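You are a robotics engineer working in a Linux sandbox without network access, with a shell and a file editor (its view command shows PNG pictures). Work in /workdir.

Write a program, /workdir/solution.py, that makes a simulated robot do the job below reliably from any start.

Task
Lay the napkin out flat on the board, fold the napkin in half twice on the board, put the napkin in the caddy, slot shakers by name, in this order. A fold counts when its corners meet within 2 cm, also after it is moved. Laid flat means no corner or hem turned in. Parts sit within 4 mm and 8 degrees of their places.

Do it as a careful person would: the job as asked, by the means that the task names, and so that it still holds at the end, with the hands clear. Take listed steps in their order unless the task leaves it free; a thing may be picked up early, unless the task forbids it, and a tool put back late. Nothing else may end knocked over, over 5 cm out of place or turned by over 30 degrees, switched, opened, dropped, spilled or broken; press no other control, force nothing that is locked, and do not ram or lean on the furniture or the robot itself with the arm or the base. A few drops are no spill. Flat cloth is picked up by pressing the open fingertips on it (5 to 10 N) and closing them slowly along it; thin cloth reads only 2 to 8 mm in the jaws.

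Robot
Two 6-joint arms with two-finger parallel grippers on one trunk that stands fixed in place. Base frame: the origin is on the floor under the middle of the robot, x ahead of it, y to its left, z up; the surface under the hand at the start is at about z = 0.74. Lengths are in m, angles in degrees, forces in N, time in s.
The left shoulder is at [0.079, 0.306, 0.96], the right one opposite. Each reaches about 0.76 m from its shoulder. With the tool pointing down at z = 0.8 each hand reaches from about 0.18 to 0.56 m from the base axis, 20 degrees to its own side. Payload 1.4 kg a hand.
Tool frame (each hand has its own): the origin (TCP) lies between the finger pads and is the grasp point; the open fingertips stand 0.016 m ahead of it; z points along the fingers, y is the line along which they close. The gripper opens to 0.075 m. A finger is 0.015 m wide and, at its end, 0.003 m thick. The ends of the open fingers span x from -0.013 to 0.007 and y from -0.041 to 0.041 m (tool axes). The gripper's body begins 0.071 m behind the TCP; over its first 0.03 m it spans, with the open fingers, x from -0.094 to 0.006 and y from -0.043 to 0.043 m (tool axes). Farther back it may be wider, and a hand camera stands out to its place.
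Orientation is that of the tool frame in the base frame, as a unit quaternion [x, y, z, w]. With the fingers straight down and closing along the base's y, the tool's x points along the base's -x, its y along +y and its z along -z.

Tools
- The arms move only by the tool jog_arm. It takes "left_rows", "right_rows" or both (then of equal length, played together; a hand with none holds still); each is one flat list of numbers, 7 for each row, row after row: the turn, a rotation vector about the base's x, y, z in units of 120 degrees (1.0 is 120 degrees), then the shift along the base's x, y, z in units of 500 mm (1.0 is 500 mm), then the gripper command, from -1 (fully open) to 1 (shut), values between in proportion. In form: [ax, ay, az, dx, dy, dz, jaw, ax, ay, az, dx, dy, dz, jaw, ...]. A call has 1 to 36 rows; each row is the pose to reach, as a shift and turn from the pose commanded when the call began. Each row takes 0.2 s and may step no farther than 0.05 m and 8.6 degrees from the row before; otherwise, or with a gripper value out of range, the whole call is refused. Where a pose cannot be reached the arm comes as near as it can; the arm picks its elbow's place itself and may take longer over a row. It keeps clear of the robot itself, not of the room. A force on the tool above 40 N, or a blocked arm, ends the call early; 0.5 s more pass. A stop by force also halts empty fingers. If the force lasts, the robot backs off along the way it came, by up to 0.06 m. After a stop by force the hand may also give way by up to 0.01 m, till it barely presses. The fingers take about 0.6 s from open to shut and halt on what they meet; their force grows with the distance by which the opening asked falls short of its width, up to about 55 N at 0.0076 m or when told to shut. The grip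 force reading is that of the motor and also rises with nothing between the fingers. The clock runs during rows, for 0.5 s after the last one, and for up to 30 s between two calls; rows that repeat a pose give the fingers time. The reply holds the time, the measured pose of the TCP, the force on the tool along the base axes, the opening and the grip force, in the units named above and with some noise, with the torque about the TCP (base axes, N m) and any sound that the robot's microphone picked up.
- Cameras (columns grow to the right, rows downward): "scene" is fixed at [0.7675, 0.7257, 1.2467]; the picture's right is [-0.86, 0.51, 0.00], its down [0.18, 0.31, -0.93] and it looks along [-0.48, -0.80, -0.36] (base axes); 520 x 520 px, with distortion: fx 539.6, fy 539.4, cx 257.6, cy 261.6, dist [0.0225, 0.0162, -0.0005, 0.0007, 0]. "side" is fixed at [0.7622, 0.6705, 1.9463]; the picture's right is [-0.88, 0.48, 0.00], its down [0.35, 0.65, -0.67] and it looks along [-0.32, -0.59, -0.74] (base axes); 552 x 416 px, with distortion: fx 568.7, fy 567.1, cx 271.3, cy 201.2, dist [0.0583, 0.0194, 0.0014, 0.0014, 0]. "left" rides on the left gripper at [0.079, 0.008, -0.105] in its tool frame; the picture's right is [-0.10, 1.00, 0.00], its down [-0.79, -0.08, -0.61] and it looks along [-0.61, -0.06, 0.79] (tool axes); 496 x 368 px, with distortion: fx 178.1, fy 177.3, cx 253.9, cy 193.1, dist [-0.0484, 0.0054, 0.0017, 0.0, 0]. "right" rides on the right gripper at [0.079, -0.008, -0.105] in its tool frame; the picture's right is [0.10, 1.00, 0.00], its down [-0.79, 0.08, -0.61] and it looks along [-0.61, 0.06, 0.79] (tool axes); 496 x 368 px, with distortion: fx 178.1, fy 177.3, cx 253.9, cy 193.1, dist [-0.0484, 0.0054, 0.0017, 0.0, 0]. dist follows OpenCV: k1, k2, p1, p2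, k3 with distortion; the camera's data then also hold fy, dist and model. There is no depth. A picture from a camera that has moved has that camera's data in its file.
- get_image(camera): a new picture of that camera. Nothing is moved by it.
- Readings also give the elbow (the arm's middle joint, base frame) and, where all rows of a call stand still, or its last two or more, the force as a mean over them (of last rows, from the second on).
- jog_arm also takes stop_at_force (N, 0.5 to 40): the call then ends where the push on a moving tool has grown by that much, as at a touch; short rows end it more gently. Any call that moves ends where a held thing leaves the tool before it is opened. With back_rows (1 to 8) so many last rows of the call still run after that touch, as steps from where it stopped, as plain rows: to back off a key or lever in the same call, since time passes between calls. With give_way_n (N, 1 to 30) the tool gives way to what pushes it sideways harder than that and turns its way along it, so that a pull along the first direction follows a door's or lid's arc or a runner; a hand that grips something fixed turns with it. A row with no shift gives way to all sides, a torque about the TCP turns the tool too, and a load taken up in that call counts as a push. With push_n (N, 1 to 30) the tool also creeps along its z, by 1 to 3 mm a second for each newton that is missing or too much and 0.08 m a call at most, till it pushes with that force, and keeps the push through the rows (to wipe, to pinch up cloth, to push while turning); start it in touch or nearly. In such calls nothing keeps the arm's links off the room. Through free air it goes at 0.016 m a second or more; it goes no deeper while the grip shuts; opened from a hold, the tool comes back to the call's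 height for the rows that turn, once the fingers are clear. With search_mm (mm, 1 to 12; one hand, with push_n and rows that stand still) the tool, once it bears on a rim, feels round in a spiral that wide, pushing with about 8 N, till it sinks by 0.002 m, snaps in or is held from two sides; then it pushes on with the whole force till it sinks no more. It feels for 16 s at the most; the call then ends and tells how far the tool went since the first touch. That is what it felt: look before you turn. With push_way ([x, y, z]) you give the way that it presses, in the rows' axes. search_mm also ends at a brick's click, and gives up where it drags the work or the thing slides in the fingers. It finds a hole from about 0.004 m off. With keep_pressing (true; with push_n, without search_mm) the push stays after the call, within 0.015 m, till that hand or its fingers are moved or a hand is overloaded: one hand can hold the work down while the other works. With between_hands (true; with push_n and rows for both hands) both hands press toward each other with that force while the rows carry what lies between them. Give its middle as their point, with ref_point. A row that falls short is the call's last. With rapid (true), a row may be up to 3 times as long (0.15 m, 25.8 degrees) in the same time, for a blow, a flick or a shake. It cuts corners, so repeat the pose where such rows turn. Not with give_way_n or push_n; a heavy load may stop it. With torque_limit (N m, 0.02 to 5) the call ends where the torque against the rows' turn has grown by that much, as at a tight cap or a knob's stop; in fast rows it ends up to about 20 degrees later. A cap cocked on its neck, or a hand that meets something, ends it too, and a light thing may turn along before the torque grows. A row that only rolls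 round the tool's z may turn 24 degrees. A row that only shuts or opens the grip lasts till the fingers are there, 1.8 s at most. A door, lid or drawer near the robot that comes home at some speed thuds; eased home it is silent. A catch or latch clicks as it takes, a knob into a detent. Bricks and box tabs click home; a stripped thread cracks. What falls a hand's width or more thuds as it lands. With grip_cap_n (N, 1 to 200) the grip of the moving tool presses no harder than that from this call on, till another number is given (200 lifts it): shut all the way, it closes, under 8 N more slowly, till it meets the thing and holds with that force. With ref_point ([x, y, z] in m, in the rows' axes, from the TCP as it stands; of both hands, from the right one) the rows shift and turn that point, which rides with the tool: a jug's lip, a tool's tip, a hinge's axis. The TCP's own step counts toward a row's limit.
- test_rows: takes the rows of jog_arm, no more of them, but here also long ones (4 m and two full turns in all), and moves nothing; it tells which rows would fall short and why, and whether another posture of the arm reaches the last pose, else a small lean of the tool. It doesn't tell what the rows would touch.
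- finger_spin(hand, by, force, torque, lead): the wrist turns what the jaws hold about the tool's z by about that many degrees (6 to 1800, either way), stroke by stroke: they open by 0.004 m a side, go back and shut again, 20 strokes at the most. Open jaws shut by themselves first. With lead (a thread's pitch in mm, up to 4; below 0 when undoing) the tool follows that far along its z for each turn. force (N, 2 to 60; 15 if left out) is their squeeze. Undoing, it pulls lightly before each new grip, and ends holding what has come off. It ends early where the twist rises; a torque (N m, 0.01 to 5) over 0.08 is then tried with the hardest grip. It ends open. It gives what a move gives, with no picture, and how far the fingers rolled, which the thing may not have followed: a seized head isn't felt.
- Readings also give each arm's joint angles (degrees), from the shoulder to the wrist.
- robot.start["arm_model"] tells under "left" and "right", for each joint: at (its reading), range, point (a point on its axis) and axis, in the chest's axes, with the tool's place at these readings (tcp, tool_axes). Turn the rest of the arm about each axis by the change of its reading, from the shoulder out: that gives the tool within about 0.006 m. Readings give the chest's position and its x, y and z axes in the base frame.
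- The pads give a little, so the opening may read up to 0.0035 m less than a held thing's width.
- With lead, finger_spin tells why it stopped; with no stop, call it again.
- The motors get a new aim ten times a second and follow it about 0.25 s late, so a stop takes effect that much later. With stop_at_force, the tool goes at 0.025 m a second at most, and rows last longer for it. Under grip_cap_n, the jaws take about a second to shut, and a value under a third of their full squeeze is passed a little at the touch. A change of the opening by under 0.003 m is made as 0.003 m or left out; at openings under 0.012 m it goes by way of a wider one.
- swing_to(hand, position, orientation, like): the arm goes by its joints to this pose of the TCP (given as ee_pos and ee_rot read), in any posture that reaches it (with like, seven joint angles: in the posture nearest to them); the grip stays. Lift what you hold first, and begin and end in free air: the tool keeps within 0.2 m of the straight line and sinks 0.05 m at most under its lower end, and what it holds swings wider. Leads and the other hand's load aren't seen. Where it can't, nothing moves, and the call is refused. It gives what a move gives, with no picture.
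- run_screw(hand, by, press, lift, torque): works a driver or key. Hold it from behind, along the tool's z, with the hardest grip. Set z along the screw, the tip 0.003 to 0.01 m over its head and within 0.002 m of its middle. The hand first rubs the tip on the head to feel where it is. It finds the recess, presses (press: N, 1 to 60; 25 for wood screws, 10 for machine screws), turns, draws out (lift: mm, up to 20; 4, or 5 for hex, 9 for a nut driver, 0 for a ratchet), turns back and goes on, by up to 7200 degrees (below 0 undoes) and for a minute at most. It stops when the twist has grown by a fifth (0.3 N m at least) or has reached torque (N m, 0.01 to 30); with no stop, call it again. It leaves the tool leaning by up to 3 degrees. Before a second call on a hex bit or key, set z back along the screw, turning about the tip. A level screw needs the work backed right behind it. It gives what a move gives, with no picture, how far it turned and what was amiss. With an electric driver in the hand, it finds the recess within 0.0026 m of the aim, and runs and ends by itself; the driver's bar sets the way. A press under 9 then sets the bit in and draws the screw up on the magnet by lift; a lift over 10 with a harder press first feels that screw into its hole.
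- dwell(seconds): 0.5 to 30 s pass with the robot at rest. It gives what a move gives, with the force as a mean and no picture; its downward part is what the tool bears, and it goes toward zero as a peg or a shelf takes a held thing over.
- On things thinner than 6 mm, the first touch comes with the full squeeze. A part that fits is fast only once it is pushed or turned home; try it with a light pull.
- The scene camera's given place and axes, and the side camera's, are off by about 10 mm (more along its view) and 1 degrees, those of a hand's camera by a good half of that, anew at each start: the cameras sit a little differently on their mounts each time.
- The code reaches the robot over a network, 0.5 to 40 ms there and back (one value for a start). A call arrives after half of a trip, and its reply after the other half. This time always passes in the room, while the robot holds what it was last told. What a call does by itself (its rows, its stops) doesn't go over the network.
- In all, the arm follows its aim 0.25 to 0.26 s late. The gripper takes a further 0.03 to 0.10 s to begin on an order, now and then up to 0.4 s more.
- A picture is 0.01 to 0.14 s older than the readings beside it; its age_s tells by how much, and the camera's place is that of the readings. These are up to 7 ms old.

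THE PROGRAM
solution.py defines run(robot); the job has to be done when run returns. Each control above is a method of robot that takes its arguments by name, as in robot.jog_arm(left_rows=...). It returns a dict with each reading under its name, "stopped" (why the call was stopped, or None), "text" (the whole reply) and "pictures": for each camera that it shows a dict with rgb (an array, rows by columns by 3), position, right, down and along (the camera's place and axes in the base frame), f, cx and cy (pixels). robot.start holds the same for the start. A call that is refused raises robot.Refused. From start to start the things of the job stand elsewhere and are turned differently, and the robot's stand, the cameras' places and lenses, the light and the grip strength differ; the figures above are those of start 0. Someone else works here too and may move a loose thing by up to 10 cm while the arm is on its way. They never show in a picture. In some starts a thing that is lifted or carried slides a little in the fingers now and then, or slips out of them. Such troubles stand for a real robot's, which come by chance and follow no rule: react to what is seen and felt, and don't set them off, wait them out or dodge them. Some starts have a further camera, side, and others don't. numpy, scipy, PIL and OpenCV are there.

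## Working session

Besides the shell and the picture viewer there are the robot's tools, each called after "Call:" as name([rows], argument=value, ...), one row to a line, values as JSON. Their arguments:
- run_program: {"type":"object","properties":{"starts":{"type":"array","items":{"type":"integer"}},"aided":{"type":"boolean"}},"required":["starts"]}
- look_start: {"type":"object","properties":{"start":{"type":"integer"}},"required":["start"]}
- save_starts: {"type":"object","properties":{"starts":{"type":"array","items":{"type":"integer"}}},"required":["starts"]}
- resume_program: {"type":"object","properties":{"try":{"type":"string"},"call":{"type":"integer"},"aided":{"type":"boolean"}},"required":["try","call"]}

Start 0 reads:
t: 0.0
left_ee_pos: [0.3056, 0.3871, 0.9692]
left_ee_rot: [-0.002, 1.0, 0.006, 0.0]
left_contact_force: [0.5, -0.5, -0.3]
left_torque: [0.01, -0.02, 0.03]
left_finger_gap: 0.075
left_finger_force: 0.0
left_joint angles: [-16.4, 6.5, 0.0, 100.2, 73.2, 90.7, -16.1]
left_elbow: [0.1082, 0.314, 1.2221]
right_ee_pos: [0.3088, -0.2946, 0.9724]
right_ee_rot: [0.0, 1.0, 0.002, 0.0]
right_contact_force: [-0.3, 0.7, 0.1]
right_torque: [0.02, -0.02, 0.01]
right_finger_gap: 0.075
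right_finger_force: 0.1
right_joint angles: [1.0, 4.5, 0.0, 101.6, 73.9, 89.8, 0.9]
right_elbow: [0.101, -0.2991, 1.2229]
chest position: [-0.0, 0.0, 0.9601]
chest axes: [[1.0, 0.0, 0.0], [0.0, 1.0, 0.0], [0.0, 0.0, 1.0]]
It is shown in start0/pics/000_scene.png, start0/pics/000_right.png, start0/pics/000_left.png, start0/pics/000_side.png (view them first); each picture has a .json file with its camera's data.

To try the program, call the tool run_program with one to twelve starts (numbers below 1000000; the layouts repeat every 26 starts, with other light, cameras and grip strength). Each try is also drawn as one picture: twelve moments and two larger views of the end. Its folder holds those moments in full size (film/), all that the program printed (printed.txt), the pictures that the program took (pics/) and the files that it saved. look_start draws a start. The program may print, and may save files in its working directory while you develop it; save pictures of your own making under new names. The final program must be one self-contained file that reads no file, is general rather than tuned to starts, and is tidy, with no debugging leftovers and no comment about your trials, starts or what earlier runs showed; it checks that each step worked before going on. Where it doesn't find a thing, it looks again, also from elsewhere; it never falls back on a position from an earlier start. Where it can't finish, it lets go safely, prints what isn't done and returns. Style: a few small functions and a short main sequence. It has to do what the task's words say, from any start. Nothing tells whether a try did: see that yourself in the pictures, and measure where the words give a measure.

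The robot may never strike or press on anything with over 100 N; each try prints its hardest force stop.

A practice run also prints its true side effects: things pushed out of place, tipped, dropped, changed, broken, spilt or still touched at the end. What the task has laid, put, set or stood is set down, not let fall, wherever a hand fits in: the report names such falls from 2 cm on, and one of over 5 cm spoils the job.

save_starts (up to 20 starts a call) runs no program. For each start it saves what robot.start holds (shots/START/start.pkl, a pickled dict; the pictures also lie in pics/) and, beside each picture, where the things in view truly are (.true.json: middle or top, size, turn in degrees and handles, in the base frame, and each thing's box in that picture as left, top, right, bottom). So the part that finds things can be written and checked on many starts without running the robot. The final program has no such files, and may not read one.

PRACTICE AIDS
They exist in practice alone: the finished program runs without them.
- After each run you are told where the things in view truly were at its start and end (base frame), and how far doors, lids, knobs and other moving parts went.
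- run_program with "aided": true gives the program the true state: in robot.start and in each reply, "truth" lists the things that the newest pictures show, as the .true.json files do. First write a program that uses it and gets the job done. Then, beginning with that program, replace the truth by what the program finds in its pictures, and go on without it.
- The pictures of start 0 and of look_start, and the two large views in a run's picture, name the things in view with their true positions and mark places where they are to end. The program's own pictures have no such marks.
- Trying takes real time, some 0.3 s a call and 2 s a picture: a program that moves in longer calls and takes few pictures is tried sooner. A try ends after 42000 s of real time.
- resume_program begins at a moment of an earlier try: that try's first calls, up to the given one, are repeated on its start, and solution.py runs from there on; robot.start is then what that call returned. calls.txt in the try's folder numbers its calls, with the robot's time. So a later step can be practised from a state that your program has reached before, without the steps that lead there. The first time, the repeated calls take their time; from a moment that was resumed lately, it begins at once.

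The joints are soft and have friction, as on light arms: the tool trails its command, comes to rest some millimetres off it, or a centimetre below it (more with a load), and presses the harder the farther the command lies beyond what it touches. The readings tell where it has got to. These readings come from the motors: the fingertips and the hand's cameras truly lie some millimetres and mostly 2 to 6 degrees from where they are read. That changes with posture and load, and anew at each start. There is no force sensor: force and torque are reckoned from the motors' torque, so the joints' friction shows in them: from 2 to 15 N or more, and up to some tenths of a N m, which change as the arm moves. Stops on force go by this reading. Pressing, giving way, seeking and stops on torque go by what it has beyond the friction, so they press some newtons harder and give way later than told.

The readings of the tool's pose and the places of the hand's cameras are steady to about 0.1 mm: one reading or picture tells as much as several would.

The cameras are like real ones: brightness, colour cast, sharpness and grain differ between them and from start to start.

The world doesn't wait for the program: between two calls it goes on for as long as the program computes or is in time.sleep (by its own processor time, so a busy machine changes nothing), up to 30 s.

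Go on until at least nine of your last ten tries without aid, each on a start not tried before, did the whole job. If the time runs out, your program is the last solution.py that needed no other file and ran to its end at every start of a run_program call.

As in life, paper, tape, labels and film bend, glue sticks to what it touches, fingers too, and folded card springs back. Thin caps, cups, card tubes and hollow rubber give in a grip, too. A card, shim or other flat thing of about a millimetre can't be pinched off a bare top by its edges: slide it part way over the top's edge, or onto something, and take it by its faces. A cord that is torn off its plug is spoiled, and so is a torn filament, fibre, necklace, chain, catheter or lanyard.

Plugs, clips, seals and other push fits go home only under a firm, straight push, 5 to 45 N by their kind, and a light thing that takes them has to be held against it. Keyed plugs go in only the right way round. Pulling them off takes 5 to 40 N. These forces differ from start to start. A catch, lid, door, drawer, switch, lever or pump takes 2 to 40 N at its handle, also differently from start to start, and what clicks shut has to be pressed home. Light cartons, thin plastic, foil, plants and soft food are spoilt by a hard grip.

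```bash
cd /workdir; ls -laR . | head -50; nproc; free -g; python3 -c "import cv2, numpy, scipy; print(cv2.__version__, numpy.__version__, scipy.__version__)"
```

```text
.:
total 16
drwxr-xr-x  4 agent agent 4096 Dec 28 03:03 .
drwxr-xr-x 22 root  root  4096 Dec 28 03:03 ..
drwxr-xr-x  2 agent agent 4096 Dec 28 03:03 pics
drwxr-xr-x  3 agent agent 4096 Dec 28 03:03 start0

./pics:
total 8
drwxr-xr-x 2 agent agent 4096 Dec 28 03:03 .
drwxr-xr-x 4 agent agent 4096 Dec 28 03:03 ..

./start0:
total 12
drwxr-xr-x 3 agent agent 4096 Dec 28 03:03 .
drwxr-xr-x 4 agent agent 4096 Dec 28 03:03 ..
drwxr-xr-x 2 agent agent 4096 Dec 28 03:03 pics

./start0/pics:
total 1236
drwxr-xr-x 2 agent agent   4096 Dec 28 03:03 .
drwxr-xr-x 3 agent agent   4096 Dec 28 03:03 ..
-rw-r--r-- 1 agent agent    273 Jan  1  1970 000_left.json
-rw-r--r-- 1 agent agent 228299 Jan  1  1970 000_left.png
-rw-r--r-- 1 agent agent    274 Jan  1  1970 000_right.json
-rw-r--r-- 1 agent agent 240787 Jan  1  1970 000_right.png
-rw-r--r-- 1 agent agent    275 Jan  1  1970 000_scene.json
-rw-r--r-- 1 agent agent 375722 Jan  1  1970 000_scene.png
-rw-r--r-- 1 agent agent    275 Jan  1  1970 000_side.json
-rw-r--r-- 1 agent agent 391242 Jan  1  1970 000_side.png
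2
               total        used        free      shared  buff/cache   available
Mem:               3           0           3           0           0           3
Swap:              0           0           0
4.12.0 2.3.5 1.16.1
```

View /workdir/start0/pics/000_scene.png

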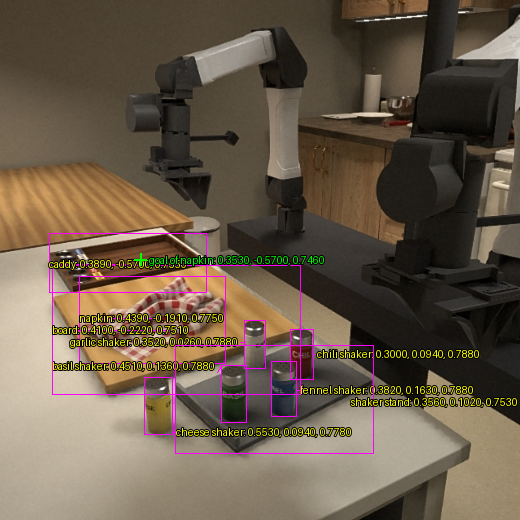

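View /workdir/start0/pics/000_side.png

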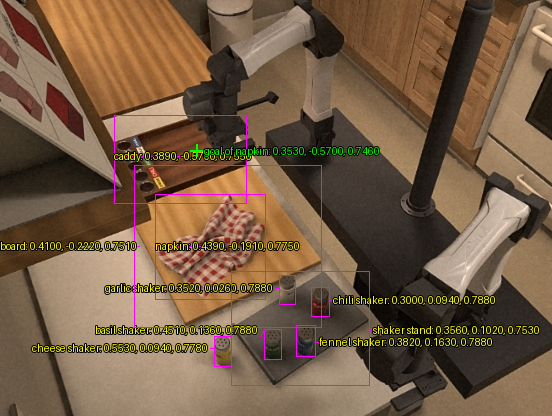

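View /workdir/start0/pics/000_left.png

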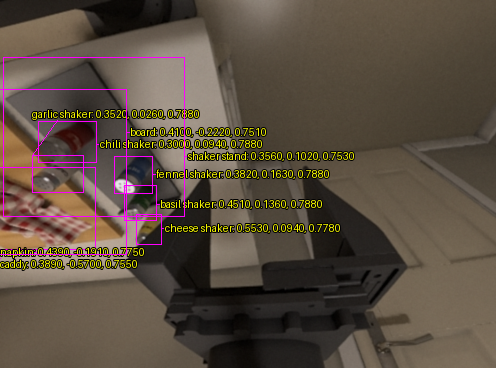

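View /workdir/start0/pics/000_right.png

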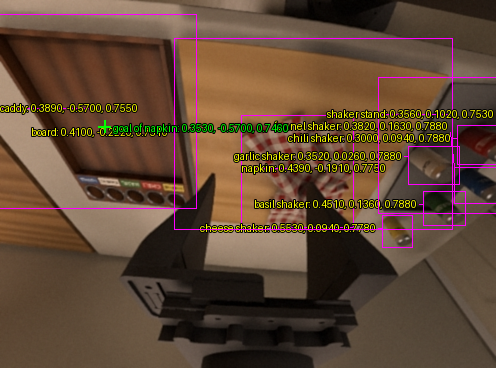

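Call:
save_starts(starts=[0,1,2,3,4,5,6,7,8,9,10,11,12])

```text
shots/0: start.pkl, pics/000_scene.true.json, pics/000_right.true.json, pics/000_left.true.json, pics/000_side.true.json
shots/1: start.pkl, pics/000_scene.true.json, pics/000_right.true.json, pics/000_left.true.json, pics/000_side.true.json
shots/2: start.pkl, pics/000_scene.true.json, pics/000_right.true.json, pics/000_left.true.json, pics/000_side.true.json
shots/3: start.pkl, pics/000_scene.true.json, pics/000_right.true.json, pics/000_left.true.json, pics/000_side.true.json
shots/4: start.pkl, pics/000_scene.true.json, pics/000_right.true.json, pics/000_left.true.json, pics/000_side.true.json
shots/5: start.pkl, pics/000_scene.true.json, pics/000_right.true.json, pics/000_left.true.json, pics/000_side.true.json
shots/6: start.pkl, pics/000_scene.true.json, pics/000_right.true.json, pics/000_left.true.json, pics/000_side.true.json
shots/7: start.pkl, pics/000_scene.true.json, pics/000_right.true.json, pics/000_left.true.json, pics/000_side.true.json
shots/8: start.pkl, pics/000_scene.true.json, pics/000_right.true.json, pics/000_left.true.json, pics/000_side.true.json
shots/9: start.pkl, pics/000_scene.true.json, pics/000_right.true.json, pics/000_left.true.json, pics/000_side.true.json
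shots/10: start.pkl, pics/000_scene.true.json, pics/000_right.true.json, pics/000_left.true.json, pics/000_side.true.json
shots/11: start.pkl, pics/000_scene.true.json, pics/000_right.true.json, pics/000_left.true.json, pics/000_side.true.json
shots/12: start.pkl, pics/000_scene.true.json, pics/000_right.true.json, pics/000_left.true.json, pics/000_side.true.json
```

```bash
cd /workdir; cat start0/pics/*.json; pip list 2>/dev/null
```

```text
{"position": [0.2271, 0.3937, 1.0742], "right": [0.0947, 0.9955, 0.0137], "down": [0.7888, -0.0834, 0.609], "along": [0.6073, -0.0469, -0.7931], "f": 178.1, "cx": 253.9, "cy": 193.1, "fy": 177.3, "dist": [-0.0484, 0.0054, 0.0017, 0.0, 0], "model": "radial", "age_s": 0.131}{"position": [0.2302, -0.3029, 1.0782], "right": [-0.0966, 0.9953, 0.0048], "down": [0.7884, 0.0736, 0.6108], "along": [0.6076, 0.0627, -0.7918], "f": 178.1, "cx": 253.9, "cy": 193.1, "fy": 177.3, "dist": [-0.0484, 0.0054, 0.0017, 0.0, 0], "model": "radial", "age_s": 0.129}{"position": [0.7675, 0.7257, 1.2467], "right": [-0.859, 0.5121, 0.0], "down": [0.1825, 0.3061, -0.9343], "along": [-0.4784, -0.8025, -0.3564], "f": 539.6, "cx": 257.6, "cy": 261.6, "fy": 539.4, "dist": [0.0225, 0.0162, -0.0005, 0.0007, 0], "model": "radial", "age_s": 0.125}{"position": [0.7622, 0.6705, 1.9463], "right": [-0.8792, 0.4765, 0.0], "down": [0.3548, 0.6546, -0.6676], "along": [-0.3181, -0.5869, -0.7445], "f": 568.7, "cx": 271.3, "cy": 201.2, "fy": 567.1, "dist": [0.0583, 0.0194, 0.0014, 0.0014, 0], "model": "radial", "age_s": 0.125}
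```

Call:
save_starts(starts=[13,14,15,16,17,18,19,20,21,22,23,24,25])

```text
shots/13: start.pkl, pics/000_scene.true.json, pics/000_right.true.json, pics/000_left.true.json, pics/000_side.true.json
shots/14: start.pkl, pics/000_scene.true.json, pics/000_right.true.json, pics/000_left.true.json, pics/000_side.true.json
shots/15: start.pkl, pics/000_scene.true.json, pics/000_right.true.json, pics/000_left.true.json, pics/000_side.true.json
shots/16: start.pkl, pics/000_scene.true.json, pics/000_right.true.json, pics/000_left.true.json, pics/000_side.true.json
shots/17: start.pkl, pics/000_scene.true.json, pics/000_right.true.json, pics/000_left.true.json, pics/000_side.true.json
shots/18: start.pkl, pics/000_scene.true.json, pics/000_right.true.json, pics/000_left.true.json, pics/000_side.true.json
shots/19: start.pkl, pics/000_scene.true.json, pics/000_right.true.json, pics/000_left.true.json, pics/000_side.true.json
shots/20: start.pkl, pics/000_scene.true.json, pics/000_right.true.json, pics/000_left.true.json, pics/000_side.true.json
shots/21: start.pkl, pics/000_scene.true.json, pics/000_right.true.json, pics/000_left.true.json, pics/000_side.true.json
shots/22: start.pkl, pics/000_scene.true.json, pics/000_right.true.json, pics/000_left.true.json, pics/000_side.true.json
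shots/23: start.pkl, pics/000_scene.true.json, pics/000_right.true.json, pics/000_left.true.json, pics/000_side.true.json
shots/24: start.pkl, pics/000_scene.true.json, pics/000_right.true.json, pics/000_left.true.json, pics/000_side.true.json
shots/25: start.pkl, pics/000_scene.true.json, pics/000_right.true.json, pics/000_left.true.json, pics/000_side.true.json
```

```bash
cd /workdir; ls -la shots/0 shots/0/pics; for c in scene side left right; do echo $c; cat shots/0/pics/000_$c.true.json; echo; done; python3 -c "
import pickle
d=pickle.load(open('shots/0/start.pkl','rb'))
for k,v in d.items():
    if k=='pictures':
        for c,p in v.items():
            print(c,{a:(b if a!='rgb' else b.shape) for a,b in p.items()})
    else: print(k,':',v)
"
```

```text
shots/0:
total 2552
drwxr-xr-x  3 agent agent    4096 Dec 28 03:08 .
drwxr-xr-x 28 agent agent    4096 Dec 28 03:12 ..
drwxr-xr-x  2 agent agent    4096 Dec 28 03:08 pics
-rw-r--r--  1 agent agent 2600738 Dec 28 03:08 start.pkl

shots/0/pics:
total 1248
drwxr-xr-x 2 agent agent   4096 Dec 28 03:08 .
drwxr-xr-x 3 agent agent   4096 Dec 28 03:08 ..
-rw-r--r-- 1 agent agent    273 Jan  1  1970 000_left.json
-rw-r--r-- 1 agent agent 219519 Jan  1  1970 000_left.png
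-rw-r--r-- 1 agent agent   1885 Jan  1  1970 000_left.true.json
-rw-r--r-- 1 agent agent    274 Jan  1  1970 000_right.json
-rw-r--r-- 1 agent agent 235785 Jan  1  1970 000_right.png
-rw-r--r-- 1 agent agent   1892 Jan  1  1970 000_right.true.json
-rw-r--r-- 1 agent agent    275 Jan  1  1970 000_scene.json
-rw-r--r-- 1 agent agent 380928 Jan  1  1970 000_scene.png
-rw-r--r-- 1 agent agent   1892 Jan  1  1970 000_scene.true.json
-rw-r--r-- 1 agent agent    275 Jan  1  1970 000_side.json
-rw-r--r-- 1 agent agent 394961 Jan  1  1970 000_side.png
-rw-r--r-- 1 agent agent   1895 Jan  1  1970 000_side.true.json
scene
{"time_s": 0.0, "things": [{"name": "napkin", "centre": [0.439, -0.191, 0.775], "corners": [[0.301, -0.18, 0.771], [0.346, -0.326, 0.787], [0.583, -0.25, 0.775], [0.532, -0.058, 0.763]], "top_z": 0.815, "own_corners": [[0.583, -0.25, 0.775], [0.532, -0.058, 0.763], [0.321, -0.192, 0.763], [0.35, -0.325, 0.763]], "lies_open": 0.45, "box": [79, 276, 225, 363]}, {"name": "board", "top": [0.41, -0.222, 0.762], "size": [0.4, 0.38], "yaw": -89.0}, {"name": "caddy", "top": [0.353, -0.57, 0.746], "size": [0.246, 0.243], "yaw": -90.0}, {"name": "cheese shaker", "centre": [0.553, 0.094, 0.778], "size": [0.036, 0.036, 0.076], "yaw": 83.0, "tilt": 0, "foot_top_z": [0.74, 0.816], "box": [144, 377, 172, 434]}, {"name": "chili shaker", "centre": [0.3, 0.094, 0.788], "size": [0.036, 0.036, 0.076], "yaw": 155.0, "tilt": 0, "foot_top_z": [0.75, 0.826], "box": [290, 329, 313, 379]}, {"name": "basil shaker", "centre": [0.451, 0.136, 0.788], "size": [0.036, 0.036, 0.076], "yaw": 156.0, "tilt": 0, "foot_top_z": [0.75, 0.826], "box": [221, 365, 246, 422]}, {"name": "garlic shaker", "centre": [0.352, 0.026, 0.788], "size": [0.036, 0.036, 0.076], "yaw": -140.0, "tilt": 0, "foot_top_z": [0.75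, 0.826], "box": [244, 320, 265, 368]}, {"name": "fennel shaker", "centre": [0.382, 0.163, 0.788], "size": [0.036, 0.036, 0.076], "yaw": 89.0, "tilt": 0, "foot_top_z": [0.75, 0.826], "box": [271, 361, 296, 416]}, {"name": "board", "centre": [0.41, -0.222, 0.751], "size": [0.4, 0.38, 0.022], "yaw": -89.0, "tilt": 0, "foot_top_z": [0.74, 0.762], "box": [52, 265, 300, 394]}, {"name": "caddy", "centre": [0.389, -0.57, 0.755], "size": [0.26, 0.33, 0.03], "yaw": -90.0, "tilt": 0, "foot_top_z": [0.74, 0.77], "box": [49, 233, 206, 292]}, {"name": "shaker stand", "centre": [0.356, 0.102, 0.753], "size": [0.17, 0.28, 0.026], "yaw": -83.0, "tilt": 0, "foot_top_z": [0.74, 0.766], "box": [175, 345, 373, 453]}]}
side
{"time_s": 0.0, "things": [{"name": "napkin", "centre": [0.439, -0.191, 0.775], "corners": [[0.301, -0.18, 0.771], [0.346, -0.326, 0.787], [0.583, -0.25, 0.775], [0.532, -0.058, 0.763]], "top_z": 0.815, "own_corners": [[0.583, -0.25, 0.775], [0.532, -0.058, 0.763], [0.321, -0.192, 0.763], [0.35, -0.325, 0.763]], "lies_open": 0.45, "box": [155, 194, 265, 299]}, {"name": "board", "top": [0.41, -0.222, 0.762], "size": [0.4, 0.38], "yaw": -89.0}, {"name": "caddy", "top": [0.353, -0.57, 0.746], "size": [0.246, 0.243], "yaw": -90.0}, {"name": "cheese shaker", "centre": [0.553, 0.094, 0.778], "size": [0.036, 0.036, 0.076], "yaw": 83.0, "tilt": 0, "foot_top_z": [0.74, 0.816], "box": [214, 336, 231, 366]}, {"name": "chili shaker", "centre": [0.3, 0.094, 0.788], "size": [0.036, 0.036, 0.076], "yaw": 155.0, "tilt": 0, "foot_top_z": [0.75, 0.826], "box": [311, 287, 329, 316]}, {"name": "basil shaker", "centre": [0.451, 0.136, 0.788], "size": [0.036, 0.036, 0.076], "yaw": 156.0, "tilt": 0, "foot_top_z": [0.75, 0.826], "box": [264, 329, 281, 359]}, {"name": "garlic shaker", "centre": [0.352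, 0.026, 0.788], "size": [0.036, 0.036, 0.076], "yaw": -140.0, "tilt": 0, "foot_top_z": [0.75, 0.826], "box": [279, 275, 295, 304]}, {"name": "fennel shaker", "centre": [0.382, 0.163, 0.788], "size": [0.036, 0.036, 0.076], "yaw": 89.0, "tilt": 0, "foot_top_z": [0.75, 0.826], "box": [296, 325, 315, 356]}, {"name": "board", "centre": [0.41, -0.222, 0.751], "size": [0.4, 0.38, 0.022], "yaw": -89.0, "tilt": 0, "foot_top_z": [0.74, 0.762], "box": [134, 165, 321, 327]}, {"name": "caddy", "centre": [0.389, -0.57, 0.755], "size": [0.26, 0.33, 0.03], "yaw": -90.0, "tilt": 0, "foot_top_z": [0.74, 0.77], "box": [114, 115, 246, 203]}, {"name": "shaker stand", "centre": [0.356, 0.102, 0.753], "size": [0.17, 0.28, 0.026], "yaw": -83.0, "tilt": 0, "foot_top_z": [0.74, 0.766], "box": [231, 271, 369, 385]}]}
left
{"time_s": 0.0, "things": [{"name": "napkin", "centre": [0.439, -0.191, 0.775], "corners": [[0.301, -0.18, 0.771], [0.346, -0.326, 0.787], [0.583, -0.25, 0.775], [0.532, -0.058, 0.763]], "top_z": 0.815, "own_corners": [[0.583, -0.25, 0.775], [0.532, -0.058, 0.763], [0.321, -0.192, 0.763], [0.35, -0.325, 0.763]], "lies_open": 0.45, "box": [-15, 167, 95, 249]}, {"name": "board", "top": [0.41, -0.222, 0.762], "size": [0.4, 0.38], "yaw": -89.0}, {"name": "caddy", "top": [0.353, -0.57, 0.746], "size": [0.246, 0.243], "yaw": -90.0}, {"name": "cheese shaker", "centre": [0.553, 0.094, 0.778], "size": [0.036, 0.036, 0.076], "yaw": 83.0, "tilt": 0, "foot_top_z": [0.74, 0.816], "box": [136, 214, 161, 244]}, {"name": "chili shaker", "centre": [0.3, 0.094, 0.788], "size": [0.036, 0.036, 0.076], "yaw": 155.0, "tilt": 0, "foot_top_z": [0.75, 0.826], "box": [38, 121, 96, 162]}, {"name": "basil shaker", "centre": [0.451, 0.136, 0.788], "size": [0.036, 0.036, 0.076], "yaw": 156.0, "tilt": 0, "foot_top_z":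 [0.75, 0.826], "box": [124, 185, 156, 220]}, {"name": "garlic shaker", "centre": [0.352, 0.026, 0.788], "size": [0.036, 0.036, 0.076], "yaw": -140.0, "tilt": 0, "foot_top_z": [0.75, 0.826], "box": [32, 155, 83, 192]}, {"name": "fennel shaker", "centre": [0.382, 0.163, 0.788], "size": [0.036, 0.036, 0.076], "yaw": 89.0, "tilt": 0, "foot_top_z": [0.75, 0.826], "box": [114, 156, 152, 193]}, {"name": "board", "centre": [0.41, -0.222, 0.751], "size": [0.4, 0.38, 0.022], "yaw": -89.0, "tilt": 0, "foot_top_z": [0.74, 0.762], "box": [-15, 89, 126, 254]}, {"name": "caddy", "centre": [0.389, -0.57, 0.755], "size": [0.26, 0.33, 0.03], "yaw": -90.0, "tilt": 0, "foot_top_z": [0.74, 0.77], "box": [-16, 239, -9, 246]}, {"name": "shaker stand", "centre": [0.356, 0.102, 0.753], "size": [0.17, 0.28, 0.026], "yaw": -83.0, "tilt": 0, "foot_top_z": [0.74, 0.766], "box": [3, 57, 184, 216]}]}
right
{"time_s": 0.0, "things": [{"name": "napkin", "centre": [0.439, -0.191, 0.775], "corners": [[0.301, -0.18, 0.771], [0.346, -0.326, 0.787], [0.583, -0.25, 0.775], [0.532, -0.058, 0.763]], "top_z": 0.815, "own_corners": [[0.583, -0.25, 0.775], [0.532, -0.058, 0.763], [0.321, -0.192, 0.763], [0.35, -0.325, 0.763]], "lies_open": 0.45, "box": [241, 115, 353, 227]}, {"name": "board", "top": [0.41, -0.222, 0.762], "size": [0.4, 0.38], "yaw": -89.0}, {"name": "caddy", "top": [0.353, -0.57, 0.746], "size": [0.246, 0.243], "yaw": -90.0}, {"name": "cheese shaker", "centre": [0.553, 0.094, 0.778], "size": [0.036, 0.036, 0.076], "yaw": 83.0, "tilt": 0, "foot_top_z": [0.74, 0.816], "box": [382, 215, 412, 247]}, {"name": "chili shaker", "centre": [0.3, 0.094, 0.788], "size": [0.036, 0.036, 0.076], "yaw": 155.0, "tilt": 0, "foot_top_z": [0.75, 0.826], "box": [457, 125, 523, 164]}, {"name": "basil shaker", "centre":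 [0.451, 0.136, 0.788], "size": [0.036, 0.036, 0.076], "yaw": 156.0, "tilt": 0, "foot_top_z": [0.75, 0.826], "box": [423, 191, 465, 225]}, {"name": "garlic shaker", "centre": [0.352, 0.026, 0.788], "size": [0.036, 0.036, 0.076], "yaw": -140.0, "tilt": 0, "foot_top_z": [0.75, 0.826], "box": [408, 146, 459, 184]}, {"name": "fennel shaker", "centre": [0.382, 0.163, 0.788], "size": [0.036, 0.036, 0.076], "yaw": 89.0, "tilt": 0, "foot_top_z": [0.75, 0.826], "box": [454, 167, 508, 203]}, {"name": "board", "centre": [0.41, -0.222, 0.751], "size": [0.4, 0.38, 0.022], "yaw": -89.0, "tilt": 0, "foot_top_z": [0.74, 0.762], "box": [174, 38, 452, 229]}, {"name": "caddy", "centre": [0.389, -0.57, 0.755], "size": [0.26, 0.33, 0.03], "yaw": -90.0, "tilt": 0, "foot_top_z": [0.74, 0.77], "box": [-16, 14, 196, 208]}, {"name": "shaker stand", "centre": [0.356, 0.102, 0.753], "size": [0.17, 0.28, 0.026], "yaw": -83.0, "tilt": 0, "foot_top_z": [0.74, 0.766], "box": [378, 77, 523, 213]}]}
stopped : None
text : t: 0.0
left_ee_pos: [0.3056, 0.3871, 0.9692]
left_ee_rot: [-0.002, 1.0, 0.006, 0.0]
left_contact_force: [0.5, -0.5, -0.3]
left_torque: [0.01, -0.02, 0.03]
left_finger_gap: 0.075
left_finger_force: 0.0
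left_joint angles: [-16.4, 6.5, 0.0, 100.2, 73.2, 90.7, -16.1]
left_elbow: [0.1082, 0.314, 1.2221]
right_ee_pos: [0.3088, -0.2946, 0.9724]
right_ee_rot: [0.0, 1.0, 0.002, 0.0]
right_contact_force: [-0.3, 0.7, 0.1]
right_torque: [0.02, -0.02, 0.01]
right_finger_gap: 0.075
right_finger_force: 0.1
right_joint angles: [1.0, 4.5, 0.0, 101.6, 73.9, 89.8, 0.9]
right_elbow: [0.101, -0.2991, 1.2229]
chest position: [-0.0, 0.0, 0.9601]
chest axes: [[1.0, 0.0, 0.0], [0.0, 1.0, 0.0], [0.0, 0.0, 1.0]]
t : 0.0
left_ee_pos : [0.3056, 0.3871, 0.9692]
left_ee_rot : [-0.002, 1.0, 0.006, 0.0]
left_contact_force : [0.5, -0.5, -0.3]
left_torque : [0.01, -0.02, 0.03]
left_finger_gap : 0.075
left_finger_force : 0.0
left_joint angles : [-16.4, 6.5, 0.0, 100.2, 73.2, 90.7, -16.1]
left_elbow : [0.1082, 0.314, 1.2221]
right_ee_pos : [0.3088, -0.2946, 0.9724]
right_ee_rot : [0.0, 1.0, 0.002, 0.0]
right_contact_force : [-0.3, 0.7, 0.1]
right_torque : [0.02, -0.02, 0.01]
right_finger_gap : 0.075
right_finger_force : 0.1
right_joint angles : [1.0, 4.5, 0.0, 101.6, 73.9, 89.8, 0.9]
right_elbow : [0.101, -0.2991, 1.2229]
chest position : [-0.0, 0.0, 0.9601]
chest axes : [[1.0, 0.0, 0.0], [0.0, 1.0, 0.0], [0.0, 0.0, 1.0]]
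scene {'position': array([0.7675, 0.7257, 1.2467]), 'right': array([-0.859 ,  0.5121,  0.    ]), 'down': array([ 0.1825,  0.3061, -0.9343]), 'along': array([-0.4784, -0.8025, -0.3564]), 'f': 539.6, 'cx': 257.6, 'cy': 261.6, 'fy': 539.4, 'dist': array([ 0.0225,  0.0162, -0.0005,  0.0007,  0.    ]), 'model': 'radial', 'age_s': 0.125, 'rgb': (520, 520, 3)}
right {'position': array([ 0.2302, -0.3029,  1.0782]), 'right': array([-0.0966,  0.9953,  0.0048]), 'down': array([0.7884, 0.0736, 0.6108]), 'along': array([ 0.6076,  0.0627, -0.7918]), 'f': 178.1, 'cx': 253.9, 'cy': 193.1, 'fy': 177.3, 'dist': array([-0.0484,  0.0054,  0.0017,  0.    ,  0.    ]), 'model': 'radial', 'age_s': 0.129, 'rgb': (368, 496, 3)}
left {'position': array([0.2271, 0.3937, 1.0742]), 'right': array([0.0947, 0.9955, 0.0137]), 'down': array([ 0.7888, -0.0834,  0.609 ]), 'along': array([ 0.6073, -0.0469, -0.7931]), 'f': 178.1, 'cx': 253.9, 'cy': 193.1, 'fy': 177.3, 'dist': array([-0.0484,  0.0054,  0.0017,  0.    ,  0.    ]), 'model': 'radial', 'age_s': 0.131, 'rgb': (368, 496, 3)}
side {'position': array([0.7622, 0.6705, 1.9463]), 'right': array([-0.8792,  0.4765,  0.    ]), 'down': array([ 0.3548,  0.6546, -0.6676]), 'along': array([-0.3181, -0.5869, -0.7445]), 'f': 568.7, 'cx': 271.3, 'cy': 201.2, 'fy': 567.1, 'dist': array([0.0583, 0.0194, 0.0014, 0.0014, 0.    ]), 'model': 'radial', 'age_s': 0.125, 'rgb': (416, 552, 3)}
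arm_model : {'left': {'at': [-16.38, 6.5, 0.0, 100.15, 73.16, 90.7, -16.14], 'range': [[-148.0, 173.0], [-88.0, 118.0], [0.0, 0.0], [2.0, 175.0], [-88.0, 88.0], [2.0, 178.0], [-118.0, 118.0]], 'point': [[0.06, 0.3, -0.0409], [0.0792, 0.3056, 0.0], [0.0792, 0.3056, 0.0], [0.1079, 0.314, 0.2623], [0.3495, 0.3851, 0.2496], [0.3877, 0.3963, 0.1757], [0.3498, 0.3856, 0.1403]], 'axis': [[0.0, 0.0, -1.0], [-0.282, 0.9594, 0.0], [0.0, 0.0, 0.0], [-0.282, 0.9594, 0.0], [-0.282, 0.9594, 0.0], [0.9594, 0.282, 0.0034], [0.0002, -0.0127, 0.9999]], 'slides': [False, False, False, False, False, False, False], 'tcp': [0.3057, 0.3871, 0.0093], 'tool_axes': [[-1.0, -0.0042, 0.0001], [-0.0042, 0.9999, 0.0127], [-0.0002, 0.0127, -0.9999]]}, 'right': {'at': [0.95, 4.53, 0.0, 101.59, 73.87, 89.78, 0.93], 'range': [[-148.0, 173.0], [-88.0, 118.0], [0.0, 0.0], [2.0, 175.0], [-88.0, 88.0], [2.0, 178.0], [-118.0, 118.0]], 'point': [[0.06, -0.3, -0.0409], [0.08, -0.2996, 0.0], [0.08, -0.2996, 0.0], [0.1009, -0.2993, 0.2632], [0.3529, -0.2951, 0.2528], [0.3924, -0.2945, 0.1788], [0.3529, -0.295, 0.1435]], 'axis': [[0.0, 0.0, 1.0], [-0.0166, 0.9999, 0.0], [0.0, 0.0, 0.0], [-0.0166, 0.9999, 0.0], [-0.0166, 0.9999, 0.0], [-0.9999, -0.0166, -0.0002], [0.0001, 0.0038, -1.0]], 'slides': [False, False, False, False, False, False, False], 'tcp': [0.3089, -0.2945, 0.0125], 'tool_axes': [[-1.0, -0.0004, -0.0001], [-0.0004, 1.0, 0.0038], [0.0001, 0.0038, -1.0]]}}
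```

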